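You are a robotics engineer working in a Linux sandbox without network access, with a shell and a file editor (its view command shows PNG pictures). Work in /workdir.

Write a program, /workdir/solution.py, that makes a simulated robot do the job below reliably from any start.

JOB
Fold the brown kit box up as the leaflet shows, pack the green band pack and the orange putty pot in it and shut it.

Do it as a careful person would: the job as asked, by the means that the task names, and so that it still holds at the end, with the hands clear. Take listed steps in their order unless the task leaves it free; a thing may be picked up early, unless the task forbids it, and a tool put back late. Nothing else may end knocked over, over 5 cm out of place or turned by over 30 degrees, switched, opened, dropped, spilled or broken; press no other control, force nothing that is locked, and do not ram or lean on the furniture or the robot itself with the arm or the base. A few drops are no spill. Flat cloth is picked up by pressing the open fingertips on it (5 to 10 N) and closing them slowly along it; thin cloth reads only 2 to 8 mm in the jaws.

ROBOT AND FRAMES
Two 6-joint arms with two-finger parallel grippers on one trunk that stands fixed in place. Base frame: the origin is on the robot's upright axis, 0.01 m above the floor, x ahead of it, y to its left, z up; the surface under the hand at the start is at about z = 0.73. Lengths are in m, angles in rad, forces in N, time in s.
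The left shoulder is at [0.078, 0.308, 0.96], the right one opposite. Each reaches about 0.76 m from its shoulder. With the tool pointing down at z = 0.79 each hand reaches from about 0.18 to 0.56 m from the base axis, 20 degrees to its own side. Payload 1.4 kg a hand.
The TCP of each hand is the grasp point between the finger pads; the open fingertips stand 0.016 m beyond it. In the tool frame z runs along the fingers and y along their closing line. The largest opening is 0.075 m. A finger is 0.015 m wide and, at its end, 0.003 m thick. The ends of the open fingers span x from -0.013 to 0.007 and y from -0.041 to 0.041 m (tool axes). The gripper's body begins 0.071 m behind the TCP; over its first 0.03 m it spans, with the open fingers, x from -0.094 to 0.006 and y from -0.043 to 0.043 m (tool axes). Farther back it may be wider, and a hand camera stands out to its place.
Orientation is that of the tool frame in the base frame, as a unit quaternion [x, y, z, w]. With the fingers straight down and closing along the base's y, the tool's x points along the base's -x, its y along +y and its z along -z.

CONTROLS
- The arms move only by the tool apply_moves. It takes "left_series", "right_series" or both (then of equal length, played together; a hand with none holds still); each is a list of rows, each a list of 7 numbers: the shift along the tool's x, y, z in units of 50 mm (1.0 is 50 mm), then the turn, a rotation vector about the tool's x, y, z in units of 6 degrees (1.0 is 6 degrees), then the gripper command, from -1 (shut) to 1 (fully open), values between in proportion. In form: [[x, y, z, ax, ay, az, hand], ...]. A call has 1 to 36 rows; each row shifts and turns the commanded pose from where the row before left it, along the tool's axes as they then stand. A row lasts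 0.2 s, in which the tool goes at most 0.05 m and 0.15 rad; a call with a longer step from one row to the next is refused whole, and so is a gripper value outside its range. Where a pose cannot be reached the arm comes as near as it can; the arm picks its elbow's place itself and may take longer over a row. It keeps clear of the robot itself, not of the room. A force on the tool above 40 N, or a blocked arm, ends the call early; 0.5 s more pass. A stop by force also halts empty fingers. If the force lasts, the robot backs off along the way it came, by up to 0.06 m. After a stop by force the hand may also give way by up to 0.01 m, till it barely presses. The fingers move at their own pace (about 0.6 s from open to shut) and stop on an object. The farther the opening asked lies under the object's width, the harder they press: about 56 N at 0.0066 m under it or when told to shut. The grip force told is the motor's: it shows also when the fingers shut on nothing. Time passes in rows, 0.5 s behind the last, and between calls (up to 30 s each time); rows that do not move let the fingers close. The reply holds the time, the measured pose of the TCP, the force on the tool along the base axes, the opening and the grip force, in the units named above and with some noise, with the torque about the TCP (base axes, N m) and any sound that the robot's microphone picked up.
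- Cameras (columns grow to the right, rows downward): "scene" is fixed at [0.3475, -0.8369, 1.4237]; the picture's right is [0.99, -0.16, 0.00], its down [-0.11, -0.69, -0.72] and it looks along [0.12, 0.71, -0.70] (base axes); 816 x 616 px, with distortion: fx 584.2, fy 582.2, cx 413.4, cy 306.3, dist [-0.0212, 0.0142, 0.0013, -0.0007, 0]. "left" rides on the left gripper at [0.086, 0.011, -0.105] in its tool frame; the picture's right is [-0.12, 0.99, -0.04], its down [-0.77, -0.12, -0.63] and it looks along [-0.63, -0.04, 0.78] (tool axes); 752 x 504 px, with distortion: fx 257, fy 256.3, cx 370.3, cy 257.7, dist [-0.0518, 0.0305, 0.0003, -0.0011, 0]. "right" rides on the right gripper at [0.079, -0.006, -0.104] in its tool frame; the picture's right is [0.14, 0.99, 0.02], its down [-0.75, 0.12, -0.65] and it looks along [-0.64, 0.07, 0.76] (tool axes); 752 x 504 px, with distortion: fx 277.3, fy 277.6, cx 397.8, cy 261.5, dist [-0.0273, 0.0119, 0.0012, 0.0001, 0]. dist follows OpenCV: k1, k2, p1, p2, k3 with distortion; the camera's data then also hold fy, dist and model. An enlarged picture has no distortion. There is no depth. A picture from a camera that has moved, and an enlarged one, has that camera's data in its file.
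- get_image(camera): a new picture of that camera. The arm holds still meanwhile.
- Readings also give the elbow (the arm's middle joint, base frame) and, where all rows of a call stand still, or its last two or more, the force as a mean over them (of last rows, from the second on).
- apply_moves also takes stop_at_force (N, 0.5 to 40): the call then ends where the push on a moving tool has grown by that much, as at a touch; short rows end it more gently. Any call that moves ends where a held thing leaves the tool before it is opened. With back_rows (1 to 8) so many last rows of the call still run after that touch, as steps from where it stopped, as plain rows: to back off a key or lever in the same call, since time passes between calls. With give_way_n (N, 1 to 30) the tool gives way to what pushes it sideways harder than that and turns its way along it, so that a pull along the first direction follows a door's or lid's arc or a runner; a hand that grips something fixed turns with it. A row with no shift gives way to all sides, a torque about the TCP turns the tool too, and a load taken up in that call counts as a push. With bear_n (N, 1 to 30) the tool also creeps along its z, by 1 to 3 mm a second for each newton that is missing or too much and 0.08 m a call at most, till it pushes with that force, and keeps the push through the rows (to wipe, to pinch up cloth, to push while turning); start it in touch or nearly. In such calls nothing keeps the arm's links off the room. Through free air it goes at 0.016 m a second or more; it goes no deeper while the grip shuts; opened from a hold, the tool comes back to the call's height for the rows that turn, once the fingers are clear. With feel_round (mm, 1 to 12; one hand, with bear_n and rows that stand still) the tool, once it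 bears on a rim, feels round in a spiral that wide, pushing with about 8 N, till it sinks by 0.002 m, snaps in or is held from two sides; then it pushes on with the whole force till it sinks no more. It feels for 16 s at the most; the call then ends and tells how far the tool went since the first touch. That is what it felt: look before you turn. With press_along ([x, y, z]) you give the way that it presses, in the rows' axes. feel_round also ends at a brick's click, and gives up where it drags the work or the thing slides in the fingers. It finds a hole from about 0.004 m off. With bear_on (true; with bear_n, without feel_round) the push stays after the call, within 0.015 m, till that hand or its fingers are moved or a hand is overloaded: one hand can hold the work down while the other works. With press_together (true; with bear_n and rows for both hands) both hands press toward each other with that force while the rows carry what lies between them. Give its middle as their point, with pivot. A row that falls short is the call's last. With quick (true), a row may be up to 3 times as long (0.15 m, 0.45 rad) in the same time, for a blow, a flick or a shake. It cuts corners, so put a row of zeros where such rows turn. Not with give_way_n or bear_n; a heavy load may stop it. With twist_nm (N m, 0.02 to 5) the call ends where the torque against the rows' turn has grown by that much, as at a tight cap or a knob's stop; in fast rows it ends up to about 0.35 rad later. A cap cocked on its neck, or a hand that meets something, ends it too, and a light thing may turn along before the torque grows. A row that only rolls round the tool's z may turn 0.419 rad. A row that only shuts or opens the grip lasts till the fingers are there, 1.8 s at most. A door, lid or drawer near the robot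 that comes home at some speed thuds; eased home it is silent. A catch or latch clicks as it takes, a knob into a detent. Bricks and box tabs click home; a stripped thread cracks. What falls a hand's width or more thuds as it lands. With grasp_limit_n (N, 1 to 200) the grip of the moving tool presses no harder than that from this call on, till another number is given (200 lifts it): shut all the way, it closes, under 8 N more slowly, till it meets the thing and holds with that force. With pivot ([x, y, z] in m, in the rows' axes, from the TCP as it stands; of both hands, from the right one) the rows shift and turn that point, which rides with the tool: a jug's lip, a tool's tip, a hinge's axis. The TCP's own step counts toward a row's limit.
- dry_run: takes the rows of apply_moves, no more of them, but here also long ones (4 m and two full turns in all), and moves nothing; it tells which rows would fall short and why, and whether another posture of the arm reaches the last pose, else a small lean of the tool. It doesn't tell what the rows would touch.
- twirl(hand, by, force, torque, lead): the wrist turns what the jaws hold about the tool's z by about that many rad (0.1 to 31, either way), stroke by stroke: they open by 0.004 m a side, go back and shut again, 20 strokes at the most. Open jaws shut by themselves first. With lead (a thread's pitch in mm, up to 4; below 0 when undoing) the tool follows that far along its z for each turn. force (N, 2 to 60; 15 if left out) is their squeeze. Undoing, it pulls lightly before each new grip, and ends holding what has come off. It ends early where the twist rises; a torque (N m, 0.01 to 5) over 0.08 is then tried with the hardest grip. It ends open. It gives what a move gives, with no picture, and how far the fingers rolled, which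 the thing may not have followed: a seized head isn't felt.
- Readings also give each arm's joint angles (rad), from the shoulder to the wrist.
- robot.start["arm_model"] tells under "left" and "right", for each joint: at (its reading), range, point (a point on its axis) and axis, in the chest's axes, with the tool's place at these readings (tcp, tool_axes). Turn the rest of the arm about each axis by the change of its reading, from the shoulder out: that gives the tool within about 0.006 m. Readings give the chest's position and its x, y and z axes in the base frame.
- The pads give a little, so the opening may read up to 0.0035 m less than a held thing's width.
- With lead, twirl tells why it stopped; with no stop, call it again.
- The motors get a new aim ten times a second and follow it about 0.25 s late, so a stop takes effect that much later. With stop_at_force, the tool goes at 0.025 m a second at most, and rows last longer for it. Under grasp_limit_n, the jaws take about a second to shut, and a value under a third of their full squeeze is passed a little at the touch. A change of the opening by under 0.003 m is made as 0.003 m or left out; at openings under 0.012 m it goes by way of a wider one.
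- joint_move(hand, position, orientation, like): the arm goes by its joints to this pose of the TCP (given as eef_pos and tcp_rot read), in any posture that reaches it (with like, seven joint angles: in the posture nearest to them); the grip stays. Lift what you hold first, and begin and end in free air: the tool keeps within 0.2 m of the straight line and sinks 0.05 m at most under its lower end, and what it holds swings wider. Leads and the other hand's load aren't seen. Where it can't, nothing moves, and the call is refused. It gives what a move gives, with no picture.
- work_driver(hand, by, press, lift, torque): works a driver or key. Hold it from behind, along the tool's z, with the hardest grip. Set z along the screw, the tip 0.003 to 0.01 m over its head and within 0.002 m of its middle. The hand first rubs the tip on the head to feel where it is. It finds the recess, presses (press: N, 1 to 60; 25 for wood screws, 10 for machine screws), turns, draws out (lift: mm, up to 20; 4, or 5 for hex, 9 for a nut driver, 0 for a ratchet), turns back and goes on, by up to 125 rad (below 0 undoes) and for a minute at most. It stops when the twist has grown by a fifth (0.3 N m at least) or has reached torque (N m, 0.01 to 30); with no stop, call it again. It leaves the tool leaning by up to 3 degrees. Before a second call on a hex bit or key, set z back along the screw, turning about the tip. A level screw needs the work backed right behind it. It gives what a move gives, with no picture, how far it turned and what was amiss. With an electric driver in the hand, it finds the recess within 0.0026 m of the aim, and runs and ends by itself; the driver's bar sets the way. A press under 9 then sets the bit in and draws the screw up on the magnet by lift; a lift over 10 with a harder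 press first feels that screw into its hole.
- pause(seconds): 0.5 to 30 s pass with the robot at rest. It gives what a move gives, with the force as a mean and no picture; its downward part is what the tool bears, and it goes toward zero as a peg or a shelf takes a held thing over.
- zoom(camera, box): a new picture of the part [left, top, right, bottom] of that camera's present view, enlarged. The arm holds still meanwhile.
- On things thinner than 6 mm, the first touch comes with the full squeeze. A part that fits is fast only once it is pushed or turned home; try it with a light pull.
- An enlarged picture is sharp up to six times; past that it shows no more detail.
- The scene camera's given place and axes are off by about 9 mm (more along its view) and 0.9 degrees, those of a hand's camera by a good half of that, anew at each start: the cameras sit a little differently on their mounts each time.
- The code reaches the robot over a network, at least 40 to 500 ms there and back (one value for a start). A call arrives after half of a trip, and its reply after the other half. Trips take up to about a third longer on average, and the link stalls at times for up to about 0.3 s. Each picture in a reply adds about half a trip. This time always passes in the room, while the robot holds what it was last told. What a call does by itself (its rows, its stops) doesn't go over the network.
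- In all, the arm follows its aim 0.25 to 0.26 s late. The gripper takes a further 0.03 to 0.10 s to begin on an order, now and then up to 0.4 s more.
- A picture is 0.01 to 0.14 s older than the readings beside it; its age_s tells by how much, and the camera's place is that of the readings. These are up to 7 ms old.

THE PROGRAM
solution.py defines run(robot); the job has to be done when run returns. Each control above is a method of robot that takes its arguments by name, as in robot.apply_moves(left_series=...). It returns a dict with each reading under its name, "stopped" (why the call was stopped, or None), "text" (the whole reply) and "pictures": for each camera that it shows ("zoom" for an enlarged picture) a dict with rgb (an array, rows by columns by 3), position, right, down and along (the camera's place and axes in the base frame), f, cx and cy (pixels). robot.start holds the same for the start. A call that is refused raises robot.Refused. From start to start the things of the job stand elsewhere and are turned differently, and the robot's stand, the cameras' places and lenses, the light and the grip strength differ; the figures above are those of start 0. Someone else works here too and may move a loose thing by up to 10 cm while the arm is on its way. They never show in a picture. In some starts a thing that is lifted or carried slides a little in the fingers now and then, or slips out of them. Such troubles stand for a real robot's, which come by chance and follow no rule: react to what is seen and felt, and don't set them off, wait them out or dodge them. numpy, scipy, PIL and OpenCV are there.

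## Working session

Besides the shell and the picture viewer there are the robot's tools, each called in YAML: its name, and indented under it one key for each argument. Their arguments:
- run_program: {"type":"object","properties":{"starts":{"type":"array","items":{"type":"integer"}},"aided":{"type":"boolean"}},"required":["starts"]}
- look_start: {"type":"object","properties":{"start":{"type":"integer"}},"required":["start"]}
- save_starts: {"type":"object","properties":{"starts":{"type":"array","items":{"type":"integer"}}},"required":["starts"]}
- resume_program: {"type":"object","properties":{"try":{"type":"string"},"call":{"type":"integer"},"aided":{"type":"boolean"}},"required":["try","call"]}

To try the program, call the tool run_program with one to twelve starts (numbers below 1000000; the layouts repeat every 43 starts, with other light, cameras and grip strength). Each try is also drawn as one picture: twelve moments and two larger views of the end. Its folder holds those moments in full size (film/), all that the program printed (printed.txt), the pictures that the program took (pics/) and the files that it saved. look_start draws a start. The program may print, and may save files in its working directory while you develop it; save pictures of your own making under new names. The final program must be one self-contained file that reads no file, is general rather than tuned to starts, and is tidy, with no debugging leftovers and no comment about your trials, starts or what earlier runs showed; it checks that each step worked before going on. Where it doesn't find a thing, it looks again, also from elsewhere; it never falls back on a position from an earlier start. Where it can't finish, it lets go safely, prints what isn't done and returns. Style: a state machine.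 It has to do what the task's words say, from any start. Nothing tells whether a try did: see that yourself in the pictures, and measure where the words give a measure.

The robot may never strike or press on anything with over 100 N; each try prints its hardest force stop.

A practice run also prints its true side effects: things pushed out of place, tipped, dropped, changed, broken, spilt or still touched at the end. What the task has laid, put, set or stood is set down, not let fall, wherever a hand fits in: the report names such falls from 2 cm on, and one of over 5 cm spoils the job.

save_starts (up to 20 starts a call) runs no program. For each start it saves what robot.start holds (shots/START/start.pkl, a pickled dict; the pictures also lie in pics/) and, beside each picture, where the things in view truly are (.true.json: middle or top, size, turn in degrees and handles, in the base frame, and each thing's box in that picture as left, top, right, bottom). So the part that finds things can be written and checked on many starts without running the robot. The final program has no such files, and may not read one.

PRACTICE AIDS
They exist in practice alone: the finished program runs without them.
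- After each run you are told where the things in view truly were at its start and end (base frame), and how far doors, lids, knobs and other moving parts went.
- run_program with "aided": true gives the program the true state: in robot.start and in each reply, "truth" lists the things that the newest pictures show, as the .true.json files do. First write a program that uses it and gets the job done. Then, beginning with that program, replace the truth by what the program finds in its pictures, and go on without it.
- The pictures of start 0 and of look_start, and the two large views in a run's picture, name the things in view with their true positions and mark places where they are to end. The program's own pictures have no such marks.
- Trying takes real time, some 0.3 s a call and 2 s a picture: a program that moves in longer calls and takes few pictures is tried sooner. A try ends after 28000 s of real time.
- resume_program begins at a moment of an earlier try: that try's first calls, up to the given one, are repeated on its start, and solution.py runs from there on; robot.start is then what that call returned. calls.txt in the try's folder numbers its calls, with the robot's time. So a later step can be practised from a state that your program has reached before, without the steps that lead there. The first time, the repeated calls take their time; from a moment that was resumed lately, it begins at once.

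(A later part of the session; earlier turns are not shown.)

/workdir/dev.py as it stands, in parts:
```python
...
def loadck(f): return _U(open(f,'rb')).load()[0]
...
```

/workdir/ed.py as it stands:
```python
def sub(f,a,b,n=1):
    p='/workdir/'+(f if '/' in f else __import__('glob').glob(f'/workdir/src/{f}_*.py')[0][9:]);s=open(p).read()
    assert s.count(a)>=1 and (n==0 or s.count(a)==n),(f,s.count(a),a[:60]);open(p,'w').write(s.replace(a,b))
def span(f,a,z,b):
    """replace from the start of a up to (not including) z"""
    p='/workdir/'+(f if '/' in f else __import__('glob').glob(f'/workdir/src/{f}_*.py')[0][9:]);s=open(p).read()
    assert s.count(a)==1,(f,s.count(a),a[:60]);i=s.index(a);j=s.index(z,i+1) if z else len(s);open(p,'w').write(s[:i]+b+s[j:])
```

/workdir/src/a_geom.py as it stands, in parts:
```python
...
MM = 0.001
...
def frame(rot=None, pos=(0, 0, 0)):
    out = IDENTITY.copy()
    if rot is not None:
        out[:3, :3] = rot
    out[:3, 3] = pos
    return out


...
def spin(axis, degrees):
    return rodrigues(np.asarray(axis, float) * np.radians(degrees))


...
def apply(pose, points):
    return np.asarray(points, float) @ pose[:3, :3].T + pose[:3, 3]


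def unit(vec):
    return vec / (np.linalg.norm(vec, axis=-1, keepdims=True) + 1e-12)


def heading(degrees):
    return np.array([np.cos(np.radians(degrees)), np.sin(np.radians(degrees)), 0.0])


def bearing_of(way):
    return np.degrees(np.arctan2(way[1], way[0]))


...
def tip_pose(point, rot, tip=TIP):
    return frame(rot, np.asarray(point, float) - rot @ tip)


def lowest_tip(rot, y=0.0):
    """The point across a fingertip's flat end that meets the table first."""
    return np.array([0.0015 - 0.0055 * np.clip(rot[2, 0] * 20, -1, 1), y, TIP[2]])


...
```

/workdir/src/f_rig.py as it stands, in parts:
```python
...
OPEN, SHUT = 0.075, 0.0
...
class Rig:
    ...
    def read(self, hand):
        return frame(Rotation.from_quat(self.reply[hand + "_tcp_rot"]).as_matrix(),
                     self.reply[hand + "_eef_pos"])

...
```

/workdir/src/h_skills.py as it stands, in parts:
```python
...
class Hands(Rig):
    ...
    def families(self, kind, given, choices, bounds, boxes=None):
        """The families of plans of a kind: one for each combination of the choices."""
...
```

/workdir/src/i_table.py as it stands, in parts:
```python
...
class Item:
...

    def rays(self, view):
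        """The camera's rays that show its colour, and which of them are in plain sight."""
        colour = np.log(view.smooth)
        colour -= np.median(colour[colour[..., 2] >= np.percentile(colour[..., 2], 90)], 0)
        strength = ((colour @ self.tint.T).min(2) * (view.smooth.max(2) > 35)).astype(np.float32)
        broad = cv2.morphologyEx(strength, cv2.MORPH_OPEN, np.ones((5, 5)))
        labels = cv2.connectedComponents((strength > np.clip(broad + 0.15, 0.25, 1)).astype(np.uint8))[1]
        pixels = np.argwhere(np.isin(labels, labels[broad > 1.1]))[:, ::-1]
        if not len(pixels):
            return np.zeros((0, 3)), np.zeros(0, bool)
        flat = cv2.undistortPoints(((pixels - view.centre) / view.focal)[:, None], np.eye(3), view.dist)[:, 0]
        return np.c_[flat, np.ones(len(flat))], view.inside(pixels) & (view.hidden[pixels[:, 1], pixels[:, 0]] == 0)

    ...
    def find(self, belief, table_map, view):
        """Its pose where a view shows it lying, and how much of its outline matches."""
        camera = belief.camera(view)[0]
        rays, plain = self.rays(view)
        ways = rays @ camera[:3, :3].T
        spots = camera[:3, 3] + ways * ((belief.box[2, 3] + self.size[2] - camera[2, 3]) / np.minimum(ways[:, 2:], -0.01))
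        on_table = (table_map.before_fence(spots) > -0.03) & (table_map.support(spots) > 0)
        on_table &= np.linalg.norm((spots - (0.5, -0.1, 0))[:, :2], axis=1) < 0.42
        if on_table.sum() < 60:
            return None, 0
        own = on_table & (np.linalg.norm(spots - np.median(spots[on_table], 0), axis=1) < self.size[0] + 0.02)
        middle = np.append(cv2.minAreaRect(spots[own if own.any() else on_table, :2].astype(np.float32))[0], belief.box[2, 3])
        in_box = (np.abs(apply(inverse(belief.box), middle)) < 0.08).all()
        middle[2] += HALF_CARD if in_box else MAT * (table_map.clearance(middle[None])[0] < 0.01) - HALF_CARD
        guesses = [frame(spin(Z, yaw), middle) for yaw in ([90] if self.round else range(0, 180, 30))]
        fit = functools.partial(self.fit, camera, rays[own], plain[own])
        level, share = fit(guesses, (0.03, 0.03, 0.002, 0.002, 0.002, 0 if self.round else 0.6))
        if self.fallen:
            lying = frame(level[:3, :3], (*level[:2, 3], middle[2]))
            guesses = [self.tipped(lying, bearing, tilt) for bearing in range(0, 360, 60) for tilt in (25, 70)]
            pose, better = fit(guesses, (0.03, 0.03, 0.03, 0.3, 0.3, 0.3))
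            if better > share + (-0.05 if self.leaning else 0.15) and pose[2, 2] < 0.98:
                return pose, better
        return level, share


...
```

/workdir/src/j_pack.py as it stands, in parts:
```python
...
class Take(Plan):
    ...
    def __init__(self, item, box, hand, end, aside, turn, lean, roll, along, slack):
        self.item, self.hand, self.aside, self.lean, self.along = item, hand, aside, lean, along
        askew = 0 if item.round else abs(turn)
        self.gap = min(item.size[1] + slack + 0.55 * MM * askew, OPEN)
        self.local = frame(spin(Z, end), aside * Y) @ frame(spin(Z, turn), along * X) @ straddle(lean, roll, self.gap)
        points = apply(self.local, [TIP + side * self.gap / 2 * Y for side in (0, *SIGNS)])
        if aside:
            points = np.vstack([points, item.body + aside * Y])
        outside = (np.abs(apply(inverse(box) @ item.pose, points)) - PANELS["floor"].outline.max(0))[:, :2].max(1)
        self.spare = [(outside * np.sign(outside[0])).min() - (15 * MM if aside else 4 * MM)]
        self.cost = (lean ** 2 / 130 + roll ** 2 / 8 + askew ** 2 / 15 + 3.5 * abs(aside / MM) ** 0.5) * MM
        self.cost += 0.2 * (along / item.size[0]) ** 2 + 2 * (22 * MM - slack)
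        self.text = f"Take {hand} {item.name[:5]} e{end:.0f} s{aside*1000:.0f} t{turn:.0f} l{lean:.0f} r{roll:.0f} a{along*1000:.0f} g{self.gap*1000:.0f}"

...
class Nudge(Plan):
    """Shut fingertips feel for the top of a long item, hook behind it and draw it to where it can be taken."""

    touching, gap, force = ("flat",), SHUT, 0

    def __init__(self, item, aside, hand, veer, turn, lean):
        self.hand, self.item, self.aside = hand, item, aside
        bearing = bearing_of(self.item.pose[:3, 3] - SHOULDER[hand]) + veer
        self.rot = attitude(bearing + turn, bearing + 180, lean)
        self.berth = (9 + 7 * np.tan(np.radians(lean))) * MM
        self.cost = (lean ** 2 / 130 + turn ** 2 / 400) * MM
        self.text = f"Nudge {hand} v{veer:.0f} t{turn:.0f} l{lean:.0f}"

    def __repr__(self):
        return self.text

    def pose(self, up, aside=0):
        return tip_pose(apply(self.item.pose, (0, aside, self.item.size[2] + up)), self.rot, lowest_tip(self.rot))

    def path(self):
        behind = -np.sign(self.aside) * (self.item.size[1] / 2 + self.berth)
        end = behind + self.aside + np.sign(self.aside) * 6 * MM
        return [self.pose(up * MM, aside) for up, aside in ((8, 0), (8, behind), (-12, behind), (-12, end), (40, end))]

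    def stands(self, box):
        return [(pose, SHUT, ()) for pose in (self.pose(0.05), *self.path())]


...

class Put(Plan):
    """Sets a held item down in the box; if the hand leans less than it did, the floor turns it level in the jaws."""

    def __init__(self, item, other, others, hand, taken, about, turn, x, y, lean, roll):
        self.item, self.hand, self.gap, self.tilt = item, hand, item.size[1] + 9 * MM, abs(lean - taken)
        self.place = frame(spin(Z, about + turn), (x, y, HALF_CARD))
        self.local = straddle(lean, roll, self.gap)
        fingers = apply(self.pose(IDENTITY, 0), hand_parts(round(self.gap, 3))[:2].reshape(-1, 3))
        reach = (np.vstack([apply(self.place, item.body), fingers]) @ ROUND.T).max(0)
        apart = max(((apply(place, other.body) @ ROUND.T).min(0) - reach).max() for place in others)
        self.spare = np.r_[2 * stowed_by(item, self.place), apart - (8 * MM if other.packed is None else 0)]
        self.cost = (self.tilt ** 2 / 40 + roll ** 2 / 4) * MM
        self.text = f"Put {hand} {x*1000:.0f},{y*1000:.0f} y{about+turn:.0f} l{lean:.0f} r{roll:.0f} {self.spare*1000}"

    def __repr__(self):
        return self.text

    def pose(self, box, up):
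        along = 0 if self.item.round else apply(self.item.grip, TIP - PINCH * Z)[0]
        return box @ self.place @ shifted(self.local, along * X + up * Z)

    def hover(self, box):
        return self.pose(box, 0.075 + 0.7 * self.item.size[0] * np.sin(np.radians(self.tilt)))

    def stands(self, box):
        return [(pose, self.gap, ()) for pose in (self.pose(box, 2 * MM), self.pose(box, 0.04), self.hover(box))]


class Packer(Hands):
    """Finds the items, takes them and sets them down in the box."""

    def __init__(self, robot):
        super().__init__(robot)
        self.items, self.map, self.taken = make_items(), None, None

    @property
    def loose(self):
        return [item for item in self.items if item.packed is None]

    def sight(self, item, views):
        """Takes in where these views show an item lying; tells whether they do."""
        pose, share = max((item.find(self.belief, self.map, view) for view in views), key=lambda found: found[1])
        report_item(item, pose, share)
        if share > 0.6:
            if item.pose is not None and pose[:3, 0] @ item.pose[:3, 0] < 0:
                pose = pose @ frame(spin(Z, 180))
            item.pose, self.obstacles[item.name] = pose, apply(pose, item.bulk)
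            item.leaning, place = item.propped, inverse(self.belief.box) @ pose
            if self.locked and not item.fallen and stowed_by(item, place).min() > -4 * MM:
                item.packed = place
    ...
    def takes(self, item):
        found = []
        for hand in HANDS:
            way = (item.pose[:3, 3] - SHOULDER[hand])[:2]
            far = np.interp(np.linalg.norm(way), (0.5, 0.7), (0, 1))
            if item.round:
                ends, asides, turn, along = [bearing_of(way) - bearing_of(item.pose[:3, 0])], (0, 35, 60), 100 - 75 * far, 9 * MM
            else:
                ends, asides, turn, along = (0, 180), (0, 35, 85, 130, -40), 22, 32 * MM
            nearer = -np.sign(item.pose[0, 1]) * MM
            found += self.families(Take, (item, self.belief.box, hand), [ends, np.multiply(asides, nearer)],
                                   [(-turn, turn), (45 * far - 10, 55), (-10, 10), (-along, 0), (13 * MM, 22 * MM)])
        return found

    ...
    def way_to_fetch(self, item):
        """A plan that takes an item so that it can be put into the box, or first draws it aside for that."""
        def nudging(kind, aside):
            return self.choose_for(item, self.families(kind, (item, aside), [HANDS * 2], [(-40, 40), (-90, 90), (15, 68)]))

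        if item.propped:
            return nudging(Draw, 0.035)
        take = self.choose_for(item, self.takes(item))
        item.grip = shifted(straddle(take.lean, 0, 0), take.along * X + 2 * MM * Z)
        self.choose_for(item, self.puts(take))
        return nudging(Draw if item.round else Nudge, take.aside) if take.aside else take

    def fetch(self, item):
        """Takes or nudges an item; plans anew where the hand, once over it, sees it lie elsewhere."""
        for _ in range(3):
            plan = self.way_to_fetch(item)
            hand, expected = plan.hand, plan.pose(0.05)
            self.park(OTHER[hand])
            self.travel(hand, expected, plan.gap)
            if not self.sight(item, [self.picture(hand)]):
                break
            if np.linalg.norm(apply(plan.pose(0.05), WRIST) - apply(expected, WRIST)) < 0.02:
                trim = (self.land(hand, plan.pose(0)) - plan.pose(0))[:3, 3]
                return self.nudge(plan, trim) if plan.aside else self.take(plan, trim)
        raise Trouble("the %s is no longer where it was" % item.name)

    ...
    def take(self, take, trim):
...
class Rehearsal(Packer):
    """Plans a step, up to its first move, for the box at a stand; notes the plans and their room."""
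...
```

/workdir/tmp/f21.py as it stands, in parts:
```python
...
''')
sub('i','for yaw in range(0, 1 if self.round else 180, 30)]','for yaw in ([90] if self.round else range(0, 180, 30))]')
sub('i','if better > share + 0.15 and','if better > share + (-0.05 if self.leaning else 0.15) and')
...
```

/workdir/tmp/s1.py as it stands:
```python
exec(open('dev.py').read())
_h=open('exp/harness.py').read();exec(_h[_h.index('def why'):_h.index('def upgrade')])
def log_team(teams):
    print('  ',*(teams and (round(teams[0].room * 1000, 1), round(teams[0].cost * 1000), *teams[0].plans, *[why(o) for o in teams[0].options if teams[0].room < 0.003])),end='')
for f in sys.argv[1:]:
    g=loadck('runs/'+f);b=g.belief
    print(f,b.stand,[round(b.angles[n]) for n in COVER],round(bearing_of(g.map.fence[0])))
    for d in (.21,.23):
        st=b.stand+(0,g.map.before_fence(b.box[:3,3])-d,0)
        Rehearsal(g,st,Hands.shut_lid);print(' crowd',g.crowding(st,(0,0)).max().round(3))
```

View /workdir/tmp/m.png

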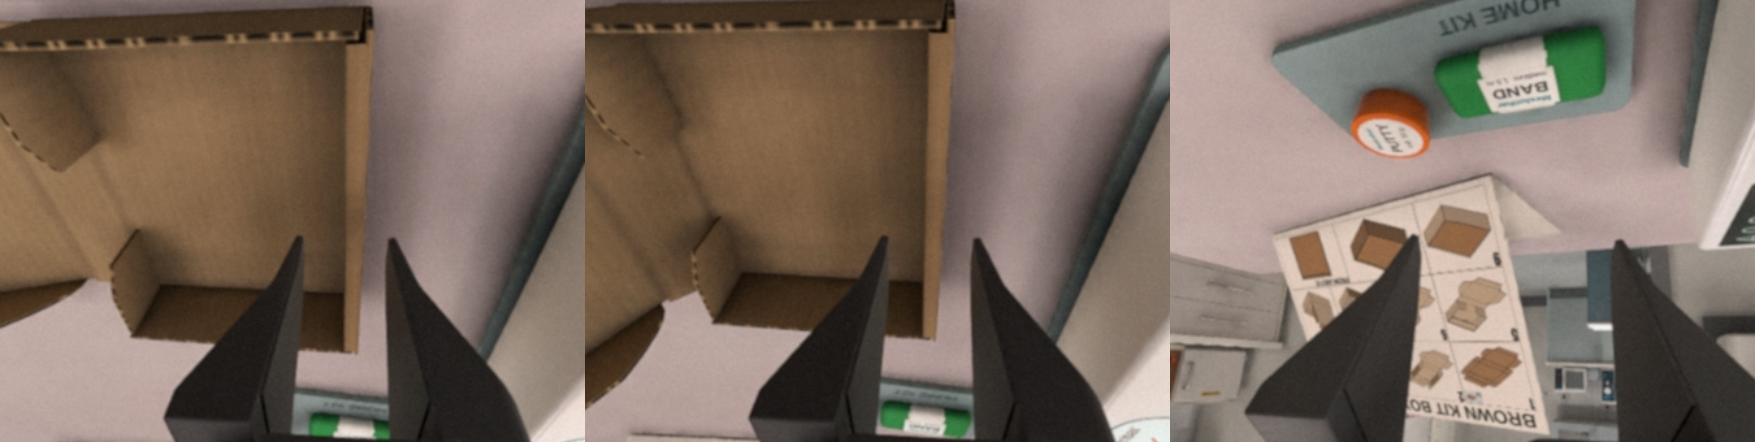

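```bash
cd /workdir && cat > tmp/f23.py <<'E'
from ed import *
sub('i','for yaw in ([90] if self.round else range(0, 180, 30))]','for yaw in range(0, 1 if self.round else 180, 30)]')
sub('i','''    def rays(self, view):''','''    @property
    def levelling(self):
        """The way in which to draw it when it is not level: off its prop, or from its edge onto its base."""
        normal = self.pose[:3, 2] * np.sign(self.pose[2, 2])
        return unit(normal * [1, 1, 0]) * (-1 if self.round and normal[2] < 0.45 else 1)

    def rays(self, view):''')
sub('j','''        self.local = frame(spin(Z, end), aside * Y) @ frame''','''        aside = aside @ item.pose[:3, :3]
        self.local = frame(spin(Z, end), aside) @ frame''')
sub('j','''        if aside:
            points = np.vstack([points, item.body + aside * Y])''','''        if aside.any():
            points = np.vstack([points, item.body + aside])''')
sub('j','(15 * MM if aside else 4 * MM)','(15 * MM if aside.any() else 4 * MM)')
sub('j','3.5 * abs(aside / MM) ** 0.5','3.5 * np.linalg.norm(aside / MM) ** 0.5')
sub('j','s{aside*1000:.0f} t{turn','s{(aside[:2]*1000).round()} t{turn')
sub('j','feel for the top of a long item, hook behind it and draw it','feel for the top of an item, go down behind it and draw it')
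span('j','''    def pose(self, up, aside=0):
        return tip_pose(apply(self.item.pose, (0, aside''','class Put(Plan):','''    def pose(self, up, way=0):
        return tip_pose(apply(self.item.pose, (self.item.size[2] + up) * Z) + way, self.rot, lowest_tip(self.rot))

    def path(self):
        behind, low = -unit(self.aside) * (self.item.size[1] / 2 + self.berth), -0.66 * self.item.size[2]
        end = behind + self.aside + unit(self.aside) * 6 * MM
        return [self.pose(*key) for key in ((8 * MM, 0), (8 * MM, behind), (low, behind), (low, end), (0.04, end))]

    def stands(self, box):
        return [(pose, SHUT, ()) for pose in (self.pose(0.05), *self.path())]


class Flatten(Nudge):
    """Shut fingertips bear on an item that does not lie level, and draw it along."""

    force = 4

    def pose(self, up, way=0):
        item = self.item
        body = apply(item.pose, item.body)
        middle = body.mean(0)
        top = min(item.size[2] / 2 / abs(item.pose[2, 2]), body[:, 2].max() - middle[2])
        sunk = min(middle[2] + top - body[:, 2].min() - item.size[2], np.linalg.norm(way) / 3)
        return tip_pose(middle + (top + up - sunk) * Z + way, self.rot, lowest_tip(self.rot))

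    def path(self):
        return [self.pose(*key) for key in ((-MM, 0), (-MM, self.aside), (0.05, self.aside))]


''')
span('j','''            if item.round:
                ends, asides''','''                                   [(-turn, turn)''','''            if item.round:
                ends, turn, along = [bearing_of(way) - bearing_of(item.pose[:3, 0])], 100 - 75 * far, 9 * MM
                asides = [0 * X, 0.06 * heading(120), 0.06 * heading(-120)]
            else:
                ends, turn, along = (0, 180), 22, 32 * MM
                asides = np.outer((0, 35, 85, 130, -40), -np.sign(item.pose[0, 1]) * item.pose[:3, 1] * MM)
            found += self.families(Take, (item, self.belief.box, hand), [ends, asides],
''')
sub('j','nudging(Draw, 0.035)','nudging(Flatten, 0.035 * item.levelling)')
sub('j','nudging(Draw if item.round else Nudge, take.aside) if take.aside else take','nudging(Nudge, take.aside) if take.aside.any() else take')
sub('j','if plan.aside else self.take','if plan.aside.any() else self.take')
sub('j','(-90, 90), (15, 68)]','(-90, 90), (15, 62)]')
E
PYTHONPATH=. python3 tmp/f23.py; cat > tmp/s4.py <<'E'
exec(open('tmp/s1.py').read().split('for f in sys')[0])
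g=loadck('runs/094_start55/ck662.pkl');b=g.belief
it=g.loose[1];print(it.name,it.pose[:3,3])
for x,y in ((700,10),(714,2),(725,0),(690,10),(700,-30),(720,40)):
  it.pose=frame(None,(x*MM,y*MM,0.754));print(x,y)
  Rehearsal(g,b.stand,lambda h:h.fetch(it));print()
Rehearsal(g,b.stand,lambda h:h.fetch(g.loose[0]));print()
E
python3 tmp/s4.py | sed -E 's/ +/ /g'; W=150 ./B 094:50 425 470
```

```text
orange putty pot [0.72 0. 0.75]
700 10
 5.6 48 Take right orang e26 s[-30. -52.] t5 l46 r-2 a-0 g75 8.3 6 Put right -33,-4 y-2 l35 r-0 [34.66 65.63 8.3 ] -7.3 57 Nudge left v6 t-51 l56 ['3:-7 p0-4']
714 2
 6.1 50 Take right orang e25 s[-30. -52.] t-7 l48 r-2 a-4 g75 8.0 7 Put right -32,-4 y-3 l35 r0 [35.25 66.35 7.98] -3.2 49 Nudge left v25 t58 l57 ['3:-3 p3-4']
725 0
 4.9 59 Take right orang e24 s[-30. -52.] t-15 l51 r-2 a-6 g75 8.5 9 Put right -33,-2 y-1 l35 r-0 [33.89 70.07 8.51] -3.5 56 Nudge left v23 t74 l58 ['3:-3 p3-4']
690 10
 0.7 45 Take left orang e-25 s[0. 0.] t-17 l52 r9 a-4 g75 ['0:1 p1-4'] 8.3 10 Put left -33,-4 y-2 l35 r0 [34.6 66.27 8.31]
700 -30
 2.8 38 Take right orang e23 s[0. 0.] t-1 l52 r-5 a-9 g75 ['0:3 table'] 8.7 10 Put right -33,-5 y-3 l35 r-1 [34.11 63.46 8.67]
720 40
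 3.7 62 Take right orang e27 s[-30. -52.] t-2 l52 r-3 a-8 g75 8.4 9 Put right -33,-4 y-2 l35 r-0 [34.45 66.57 8.37] -5.3 54 Nudge left v22 t48 l56 ['3:-5 p3-4']
 0.6 75 Take right green e0 s[ -0. 130.] t-4 l51 r-5 a-9 g70 ['0:1 p5-far'] 6.1 12 Put right -18,-24 y-18 l35 r-1 [15.57 13.22 6.08] -3.9 66 Nudge left v2 t0 l55 ['2:2 q[-17. 77. -52. 10. 1. -1.]', '3:-4 table', '4:-4 table']
#436 released
#438 A front=89 rim=40 inner=114 near=86 far=86 nfe=90 ffe=90
#439 released
#440 released
#441 released
#444 A front=91 rim=55 inner=123 near=88 far=88 nfe=90 ffe=90
#455 TEXT None ['left hand out of reach, approached as far as the arm can: row 3 (row 3: the arm would meet the other arm; short by 0.007 m and 0.035 
#455 TROUBLE a move was cut short
#456 TEXT None ['left hand out of reach, approached as far as the arm can: row 4 (row 4: the arm would meet the other arm; short by 0.013 m and 0.0 ra
#457 released
#467 fit lr 0.83 1 -3 -2 0 front=51/52 rim=57/33 inner=49/72 nfe=95/85
#467 item green 1.0 [543 39 751] 91
#467 item orang 1.0 [543 -62 752] 90
#467 roomiest 16.8 1 Grip left near at-0 f-1 p1 g0
```

```bash
cd /workdir && cat > tmp/f24.py <<'E'
from ed import *
sub('j','self.berth = (9 + 7 * np.tan(np.radians(lean))) * MM','self.berth = (9 + 7.5 * max(self.rot[:, 2] @ unit(aside) / self.rot[2, 2], 0)) * MM')
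E
PYTHONPATH=. python3 tmp/f24.py; python3 tmp/s4.py | sed -E 's/ +/ /g; s/[-0-9. ]* Put[^]]*\]//'; for a in "50 444 457" "52 383 406" "65 384 391" "65 775 786"; do set -- $a; echo "-- $1"; awk -F'[# ]' -v a=$2 -v b=$3 '$2>=a && $2<=b' runs/094_start$1/log.txt | sed -E 's/ +/ /g' | cut -c1-200 | tail -9; done; grep -h "planned Clasp" runs/094_start{50,52,65}/log.txt
```

```text
orange putty pot [0.72 0. 0.75]
700 10
 5.6 48 Take right orang e26 s[-30. -52.] t5 l46 r-2 a-0 g -2.4 41 Nudge left v-4 t-44 l55 ['3:-2 p1-4']
714 2
 6.1 50 Take right orang e25 s[-30. -52.] t-7 l48 r-2 a-4 g 1.3 43 Nudge left v-1 t-57 l59 ['3:1 p2-4']
725 0
 4.1 56 Take right orang e24 s[-30. -52.] t-11 l50 r-2 a-8 g -1.5 52 Nudge left v-4 t-61 l61 ['3:-2 p4-4']
690 10
 1.3 45 Take left orang e-25 s[0. 0.] t-16 l53 r9 a-2 g75 ['0:1 p1-4']
700 -30
 2.0 39 Take right orang e23 s[0. 0.] t-13 l52 r5 a-8 g75 ['0:2 table']
720 40
 3.7 61 Take right orang e27 s[-30. -52.] t-5 l52 r3 a-8 g -5.4 52 Nudge left v21 t48 l56 ['3:-5 p3-4']
 0.5 76 Take right green e0 s[ -0. 130.] t-4 l51 r-4 a-11 g70 ['0:1 p5-far'] -4.1 68 Nudge left v1 t0 l56 ['2:2 q[-17. 77. -53. 10. 1. -0.]', '3:-4 table', '4:-4 table']
-- 50
#452 t877.9 right tip [-44.4 58.3 7.9] lag [-2.3 0.6 4.4] F [-2.6 -2.9 7.8] gap 13.0 0.1 tilt [ 1.3 -34.5]
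#453 t878.9 left tip [20.6 81.7 31.5] lag [-4.2 10.2 -0.9] F [-1.7 2.6 0.4] gap 8.1 35.9 tilt [5.8 0.9]
#453 t878.9 right tip [-43.6 62.5 13.1] lag [-2.3 -2.4 -3.5] F [ 1.8 -1.8 -3.8] gap 13.0 0.0 tilt [ 0.8 -34.8]
#454 t880.1 left tip [22. 81.4 32.8] lag [-7.4 30.6 -2.2] F [-4.2 10.3 0.5] gap 8.4 36.1 tilt [5.6 1.1]
#454 t880.1 right tip [-42.7 66.2 15.1] lag [ -4. -10.4 -8.1] F [-1.8 -9.1 -0.2] gap 12.7 0.0 tilt [ 0.7 -35.1]
#455 TEXT None ['left hand out of reach, approached as far as the arm can: row 3 (row 3: the arm would meet the other arm; short by 0.007 m and 0.035 rad)']
#455 TROUBLE a move was cut short
#456 TEXT None ['left hand out of reach, approached as far as the arm can: row 4 (row 4: the arm would meet the other arm; short by 0.013 m and 0.0 rad)']
#457 TEXT stopped in row 9 (left hand): the held thing left the tool; the commanded pose is now the measured one ['stopped in row 9 (left hand): the held thing left the tool; the commanded pose is now
-- 52
#400 A front=90 rim=60 inner=120
#401 t803.0 left tip [15.7 73.1 27.9] lag [-10.2 38.3 -7.5] F [10.2 0.4 1.5] gap 8.5 35.1 tilt [-8.2 1.9]
#401 t803.0 right tip [-21.1 71.4 18.6] lag [ 3.3 -13.2 -9.6] F [ -0.1 -10.2 0.3] gap 12.6 0.1 tilt [-22.8 -36.1]
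#402 t804.5 left tip [15.6 73.2 27.7] lag [-10.3 38.5 -7.7] F [8.7 0.5 0.8] gap 8.5 35.1 tilt [-8.2 1.7]
#402 t804.5 right tip [-23.7 70.3 9.4] lag [ 8.3 -3.7 3.3] F [ -0.6 -10.3 7.3] gap 12.6 0.1 tilt [-22.4 -35.4]
#403 t806.3 left tip [15.6 73.1 27.7] lag [-10.3 38.4 -7.7] F [9.1 0.4 1.7] gap 8.5 35.3 tilt [-8.2 1.7]
#403 t806.3 right tip [-25.3 67.7 5.5] lag [25.9 17.5 29.2] F [ 1.9 -6.4 15. ] gap 12.0 0.1 tilt [-22.3 -34.5]
#404 TEXT stopped in row 3 (right hand): the force on the tool passed its limit at 40 N (the readings are from after the stop); the commanded pose is now the measured one ['stopped in row 3 (right han
#404 TROUBLE a move was cut short
-- 65
#386 t892.4 right tip [-45.6 58.9 13.3] lag [ 0.1 -9.6 -9.5] F [-0.5 -8.9 -0.3] gap 12.4 0.0 tilt [-12. -40.5]
#387 t894.6 left tip [17.5 62.8 35.1] lag [-10.2 51.1 -15.8] F [-5.2 14.3 -0.4] gap 12.8 26.7 tilt [-14.6 4.4]
#387 t894.6 right tip [-43.6 64.9 18.3] lag [ 2.3 -13.1 -13.1] F [-1.1 -9.5 2.6] gap 12.4 0.0 tilt [-11.7 -41.5]
#388 t896.0 left tip [17.4 60.4 35.3] lag [-14.9 68.5 -25.2] F [-6.1 18.6 1.3] gap 12.8 27.4 tilt [-14.6 5. ]
#388 t896.0 right tip [-44. 71.1 19.8] lag [ 1.9 -18.3 -18.4] F [ -0.9 -15.5 1.5] gap 12.0 0.1 tilt [-11.8 -41.8]
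#389 TEXT None ['left hand out of reach, approached as far as the arm can: row 2 (row 2: the arm would meet the other arm; short by 0.004 m and 0.017 rad)']
#389 TROUBLE a move was cut short
#390 TEXT None ['left hand out of reach, approached as far as the arm can: row 4 (row 4: the arm would meet the other arm; short by 0.015 m and 0.0 rad)']
#391 TEXT None ['right hand out of reach, approached as far as the arm can: row 9 (row 9: the arm would meet the other arm; short by 0.007 m and 0.0 rad)']
-- 65
#775 CK check t1871
#778 roomiest 11.3 12 Peer
#783 roomiest 9.1 19 Peer
#784 TEXT None ["right hand out of reach, approached as far as the arm can: row 29 (row 29: the arm would meet the robot's body; short by 0.015 m and 0.0 rad)"]
#784 TROUBLE a move was cut short
#406 planned Clasp left inner at25 f1 p5 g30 Hold right [-42.  50.] lean [  1. -34.] x [-0.8  0.4]
#542 planned Clasp left inner at25 f1 p10 g30 Hold right [-7. 50.] lean [-23. -23.] x [-0.8  0.7]
#586 planned Clasp left inner at25 f1 p9 g30 Hold right [-45.  50.] lean [  2. -34.] x [-0.8  0.4]
#622 planned Clasp left inner at19 f1 p6 g30 Hold right [-23.  50.] lean [ -5. -40.] x [-1.   0.1]
#345 planned Clasp left inner at8 f1 p-7 g30 Hold right [-30.  50.] lean [-22. -35.] x [-0.9  0.4]
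#447 planned Clasp left inner at10 f1 p-1 g30 Hold right [-36.  50.] lean [-20. -33.] x [-0.9  0.4]
#344 planned Clasp left inner at5 f1 p-12 g30 Hold right [-53.  50.] lean [-12. -40.] x [-1.   0.2]
```

```bash
cd /workdir && for a in "50 556 569" "50 600 613"; do set -- $a; echo "-- $1"; awk -F'[# ]' -v a=$2 -v b=$3 '$2>=a && $2<=b' runs/094_start$1/log.txt | sed -E 's/ +/ /g' | cut -c1-130 | tail -12; done; grep -rh -A3 -i "dry" runs/00*/log.txt runs/00*/printed.txt 2>/dev/null | cut -c1-250 | head -12; grep -l dry_run exp/*.py old/* 2>/dev/null; grep -h -o "out of reach.*" runs/0[89]*/log.txt | cut -c1-260 | sort | uniq | head -20
```

```text
-- 50
#558 A front=38 rim=33 inner=39 far=84 nfe=80 ffe=83
#559 drive 162 154 3.5 7
#560 drive 166 160 5.0 11
#561 drive 172 169 5.9 13
#562 drive 181 186 5.9 13
#563 drive 198 207 3.5 8
#564 drive 219 228 1 5
#565 drive 240 250 1 3
#566 A front=22 rim=54 inner=93 near=81 far=84 nfe=91 ffe=91
#568 t1177.8 left tip [20.7 80.6 35.7] lag [-4.4 2.9 3.7] F [-1.1 1.7 2.1] gap 0.0 0.6 tilt [10.9 0.4]
#569 A front=17 rim=27 inner=35 near=81 far=84 nfe=80 ffe=87
#569 TROUBLE the jaws do not hold the rolled wall
-- 50
#602 A front=34 rim=32 inner=48 far=85 nfe=80 ffe=83
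#603 drive 162 157 3.5 6
#604 drive 169 166 4.1 10
#605 drive 178 177 4.1 11
#606 drive 189 194 3.5 7
#607 drive 206 212 1.1 6
#608 drive 224 230 1 5
#609 drive 242 249 1 3
#610 A front=24 rim=51 inner=95 far=86 nfe=92 ffe=92
#612 t1296.7 left tip [22.3 78.5 36.3] lag [-2.7 0.6 4.4] F [-4.9 5.6 2. ] gap 0.0 0.9 tilt [9.5 0.6]
#613 A front=28 rim=48 inner=94 far=85 nfe=96 ffe=96
#613 TROUBLE the jaws do not hold the rolled wall
exp/e2.py
exp/harness.py
exp/meet.py
out of reach, approached as far as the arm can: row 2 (row 2: the arm would meet the other arm; short by 0.004 m and 0.017 rad)']
out of reach, approached as far as the arm can: row 28 (row 28: the arm would meet the robot's body; short by 0.015 m and 0.0 rad)"]
out of reach, approached as far as the arm can: row 29 (row 29: the arm would meet the robot's body; short by 0.015 m and 0.0 rad)"]
out of reach, approached as far as the arm can: row 3 (row 3: joint 4 at its end (1 is at the shoulder); short by 0.011 m and 0.035 rad)']
out of reach, approached as far as the arm can: row 3 (row 3: the arm would meet the other arm; short by 0.006 m and 0.017 rad)']
out of reach, approached as far as the arm can: row 3 (row 3: the arm would meet the other arm; short by 0.007 m and 0.035 rad)']
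out of reach, approached as far as the arm can: row 4 (row 4: the arm would meet the other arm; short by 0.013 m and 0.0 rad)']
out of reach, approached as far as the arm can: row 4 (row 4: the arm would meet the other arm; short by 0.015 m and 0.0 rad)']
out of reach, approached as far as the arm can: row 6 (row 6: the arm would meet the other arm; short by 0.004 m and 0.0 rad)']
out of reach, approached as far as the arm can: row 9 (row 9: the arm would meet the other arm; short by 0.007 m and 0.0 rad)']
```

```bash
cd /workdir && W=125 ./B 094:50 467 560 | grep -E "fit|planned|roomiest|A |CK|drive" | grep -v -E "Peer|Grip" | sed -E 's/ +/ /g' | awk '!/^#[0-9]+ fit [a-z]+ [0-9.]+ [-0-9 ]*$/'; W=125 ./B 094:50 569 645 | grep -E "fit|planned Roll|A " | sed -E 's/ +/ /g' | grep -E "front|Roll"; cat exp/meet.py | head -20
```

```text
#467 fit lr 0.83 1 -3 -2 0 front=51/52 rim=57/33 inner=49/72 nfe=95/85
#471 fit l 0.86 2 -3 -2 1 rim=57/33 inner=49/72 nfe=95/85
#476 fit ls 0.84 -0 -4 -2 0 rim=57/33 inner=49/72 nfe=95/85
#480 fit r 0.78 -0 -4 -2 0 inner=49/72 nfe=95/85
#488 fit l 0.75 -3 -2 -2 0 rim=51/33 inner=53/72 nfe=94/85
#494 A front=-0 rim=11 inner=-12 near=87 far=86 nfe=80 ffe=83
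#496 fit l 0.77 -2 -2 -2 0 front=10/12 rim=10~5/20 inner=22~10/8 nfe=95/80 CK
#500 fit r 0.63 3 -6 -2 0 rim=12~5/20 inner=28~6/8 nfe=94/80
#502 fit r 0.69 3 -7 -2 0 rim=11~5/20 inner=27~5/8 nfe=94/80
#507 fit rs 0.82 2 -10 -2 0 rim=10~5/20 inner=23~5/8 nfe=93/80
#509 fit r 0.63 3 -9 -2 0 rim=10~5/20 nfe=93/80
#517 fit l 0.79 -1 -4 -2 1 rim=10~4/20 inner=20~4/8 nfe=93/80
#519 fit l 0.73 -1 -3 -2 1 rim=10~4/20 inner=19~4/8 nfe=93/80
#531 fit l 0.80 -3 -3 -2 1 front=15/12 rim=22~5/23 inner=8~10/12 nfe=93/80 CK
#535 fit r 0.68 5 -9 -2 0 nfe=92/80
#537 fit r 0.66 4 -9 -2 0 nfe=92/80
#542 fit rs 0.83 3 -10 -2 0 nfe=91/80
#544 fit r 0.83 3 -9 -2 0 nfe=91/80
#551 fit l 0.74 -1 -7 -2 0 nfe=91/80
#553 fit l 0.70 -1 -7 -2 0 nfe=92/80
#558 A front=38 rim=33 inner=39 far=84 nfe=80 ffe=83
#569 A front=17 rim=27 inner=35 near=81 far=84 nfe=80 ffe=87
#579 fit lr 0.80 2 -6 -2 1 front=16/17 rim=55~4/27 inner=6~5/35
#602 A front=34 rim=32 inner=48 far=85 nfe=80 ffe=83
#610 A front=24 rim=51 inner=95 far=86 nfe=92 ffe=92
#613 A front=28 rim=48 inner=94 far=85 nfe=96 ffe=96
#622 fit lr 0.82 4 -8 -2 1 front=23/23 rim=29~4/28 inner=40~4/42
#637 A front=66 rim=40 inner=69 near=82 far=84 nfe=101 ffe=86
#645 A front=87 rim=44 inner=100 near=88 far=88 nfe=89 ffe=89
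VERB=0
def main(robot):
    g=Job(robot);rng=np.random.default_rng(1);D=DIRECTIONS.T.astype(np.float32)
    def rows(poses,a,gap):
        out=[]
        for p in poses:
            w=inverse(a)@p;out.append([float(v) for v in(*(w[:3,3]/.05),*(np.degrees(rotvec(w[:3,:3]))/6),2*gap/OPEN-1)]);a=p
        return out
    def ok(h,p):
        q,s=solve_joints(h,p);return s>.01 and (q>JOINT_LOW+.08).all() and (q<JOINT_HIGH-.08).all()
    g.move('left',[SHUT]*4)
    for k in range(7):
        while True:
            R=tip_pose((.42,-.08,.9),attitude(rng.uniform(-60,150),rng.uniform(-150,-60),rng.uniform(0,42)))
            if ok('right',R): break
        a,b=solve_joints('right',g.command['right'])[0],solve_joints('right',R)[0]
        g.move('right',[SHUT]+[forward('right',a+(b-a)*s) for s in np.linspace(.1,1,10)]);R=g.read('right')
        ER=extents(arm_parts('right',R,0.),D);n=0
        while n<14:
            rot=attitude(rng.uniform(-150,60),rng.uniform(60,200),rng.uniform(0,35));tip=apply(R,TIP)+rng.uniform((-.07,-.02,-.03),(.07,.02,.07))
```

```bash
cd /workdir && for f in runs/09[01345]_start*/log.txt; do grep -E "planned Roll|roomiest.*Roll|A front|slipped off|jams|do not hold|click" $f | sed -E 's/ +/ /g; s/.* Roll.*/|/; s/#[0-9]+ A front=([-0-9]+) rim=([-0-9]+) inner=([-0-9]+).*/\1,\2,\3/; s/.*TROUBLE the (.{14}).*/[\1]/; s/.*click.*/CLICK/; s/#.* A .*//' | tr '\n' ' ' | sed -E 's/(\| [-0-9,]+ [-0-9,]+)[-0-9, ]+/\1 /g' | sed "s|^|${f:5:12} |; s/\/l.\? / /"; echo; done | cut -c1-200; sed -n 20,32p exp/meet.py
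```

```text
090_start10/ | 79,49,12 89,97,62 CLICK 90,88,93 
090_start15/ | 80,44,15 91,46,61 CLICK 90,80,100 
090_start18/ | 82,38,14 92,37,55 CLICK 90,87,93 
090_start43/ | 80,48,12 93,52,37 CLICK 90,81,99 
090_start46/ | 81,45,11 91,44,48 CLICK 90,82,99 


090_start54/ | 78,48,13 91,42,67 CLICK 90,81,99 
090_start56/ | 87,37,12 91,37,65 CLICK 90,86,94 
090_start57/ | 82,37,12 92,47,30 CLICK 90,81,100 
090_start59/ | 84,40,15 93,46,40 CLICK 90,83,97 
090_start8 | 89,28,10 91,58,21 [finger has sli] | 82,61,12 89,97,55 CLICK 90,82,99 
091_start20/ | 88,37,14 93,49,37 CLICK 90,80,100 
091_start21/ | 77,48,14 92,44,47 CLICK 90,82,99 
091_start22/ | 75,52,12 93,58,27 CLICK 90,90,90 
091_start23/ | 69,56,12 89,97,53 CLICK 90,80,100 
091_start24/ | 87,34,11 93,48,34 CLICK 90,81,99 

091_start26/ | 51,26,8 62,22,4 | 62,79,5 91,83,11 CLICK 90,93,87 
091_start27/ | 54,25,7 65,20,2 [jaws do not ho] | 93,31,5 95,56,15 CLICK 90,89,91 
091_start28/ | 82,44,7 90,83,25 CLICK 90,81,99 
091_start29/ | 85,42,13 89,44,110 CLICK 90,80,100 
091_start30/ | 90,36,8 91,61,32 CLICK 
091_start52/ | 71,54,10 93,62,23 CLICK 90,89,92 
093_start111 | 52,77,18 74,47,73 [finger has sli] 1,-10,8 | 54,47,48 [finger has sli] | 29,34,39 [finger has sli] | 62,45,45 90,50,118 CLICK 90,82,98 90,83,96 
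093_start44/ | 84,39,14 92,37,65 CLICK 90,84,96 
093_start45/ | 80,48,12 92,56,32 CLICK 90,91,89 90,94,85 
093_start47/ | 85,37,7 [finger has sli] | 86,53,14 88,61,94 CLICK 90,82,99 90,89,92 
093_start49/ | 80,46,16 92,43,50 CLICK 90,81,99 89,86,93 
093_start50/ | 92,31,15 92,33,59 CLICK 90,81,100 90,89,90 
093_start53/ | 82,48,10 93,60,23 CLICK 90,85,95 90,91,88 
093_start55/ | 71,58,13 92,53,38 CLICK 90,81,100 90,82,98 
093_start60/ | 79,47,12 93,49,35 CLICK 90,85,96 90,90,91 
093_start62/ | 76,48,16 93,46,42 CLICK 90,84,96 90,90,91 
093_start63/ | 64,67,19 92,63,29 CLICK 90,80,100 90,83,96 
093_start95/ | 63,65,12 93,64,20 CLICK 90,82,98 90,89,92 
094_start106 | 87,35,11 93,58,23 CLICK 90,88,93 
094_start49/ | 81,44,11 92,44,47 CLICK 90,82,98 
094_start50/ | 91,24,12 89,40,114 | 38,33,39 22,54,93 [jaws do not ho] | 34,32,48 24,51,95 [jaws do not ho] | 66,40,69 87,44,100 CLICK 90,85,96 
094_start52/ | 79,44,12 92,43,47 | 56,38,46 91,40,62 CLICK 90,83,98 
094_start55/ | 79,46,17 92,49,45 CLICK 90,84,96 
094_start64/ | 79,48,12 92,48,45 CLICK 90,84,96 
094_start65/ | 82,40,12 92,51,38 CLICK 
094_start66/ | 86,33,10 92,49,33 CLICK 90,81,99 
094_start67/ | 67,60,13 94,58,22 CLICK 90,89,92 
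094_start69/ | 76,52,14 92,54,38 CLICK 90,91,89 
094_start70/ | 81,47,11 92,56,33 CLICK 90,95,86 
094_start95/ | 86,37,14 93,44,43 CLICK 90,82,99 
            rot=attitude(rng.uniform(-150,60),rng.uniform(60,200),rng.uniform(0,35));tip=apply(R,TIP)+rng.uniform((-.07,-.02,-.03),(.07,.02,.07))
            path=[tip_pose(tip+s*Y,rot) for s in np.arange(.3,-.03,-.003)]
            M=[distances(extents(arm_parts('left',p,0.),D),ER) for p in path];d=np.array([m.min() for m in M])
            if d.min()>-.005 or d[0]<.07: continue
            e=np.argmax(d<-.005);s=e-33
            if s<0 or not all(ok('left',p) for p in (path[0],path[s],path[e])): continue
            n+=1;t=robot.dry_run(left_series=rows([path[0]]+path[s:e+1],g.command['left'],0))['text']
            m=re.search(r'row (\d+): the arm would meet the other',t)
            if k==0 and n<3: log(t[:400])
            if m and int(m[1])>2:
                i=s+int(m[1])-2;log('meet',round(d[i]*1000),*np.unravel_index(M[i].argmin(),M[i].shape),m[1])
            else: log('other',round(d[s]*1000),*np.unravel_index(M[e].argmin(),M[e].shape),t[:120].replace('\n',' '))
```

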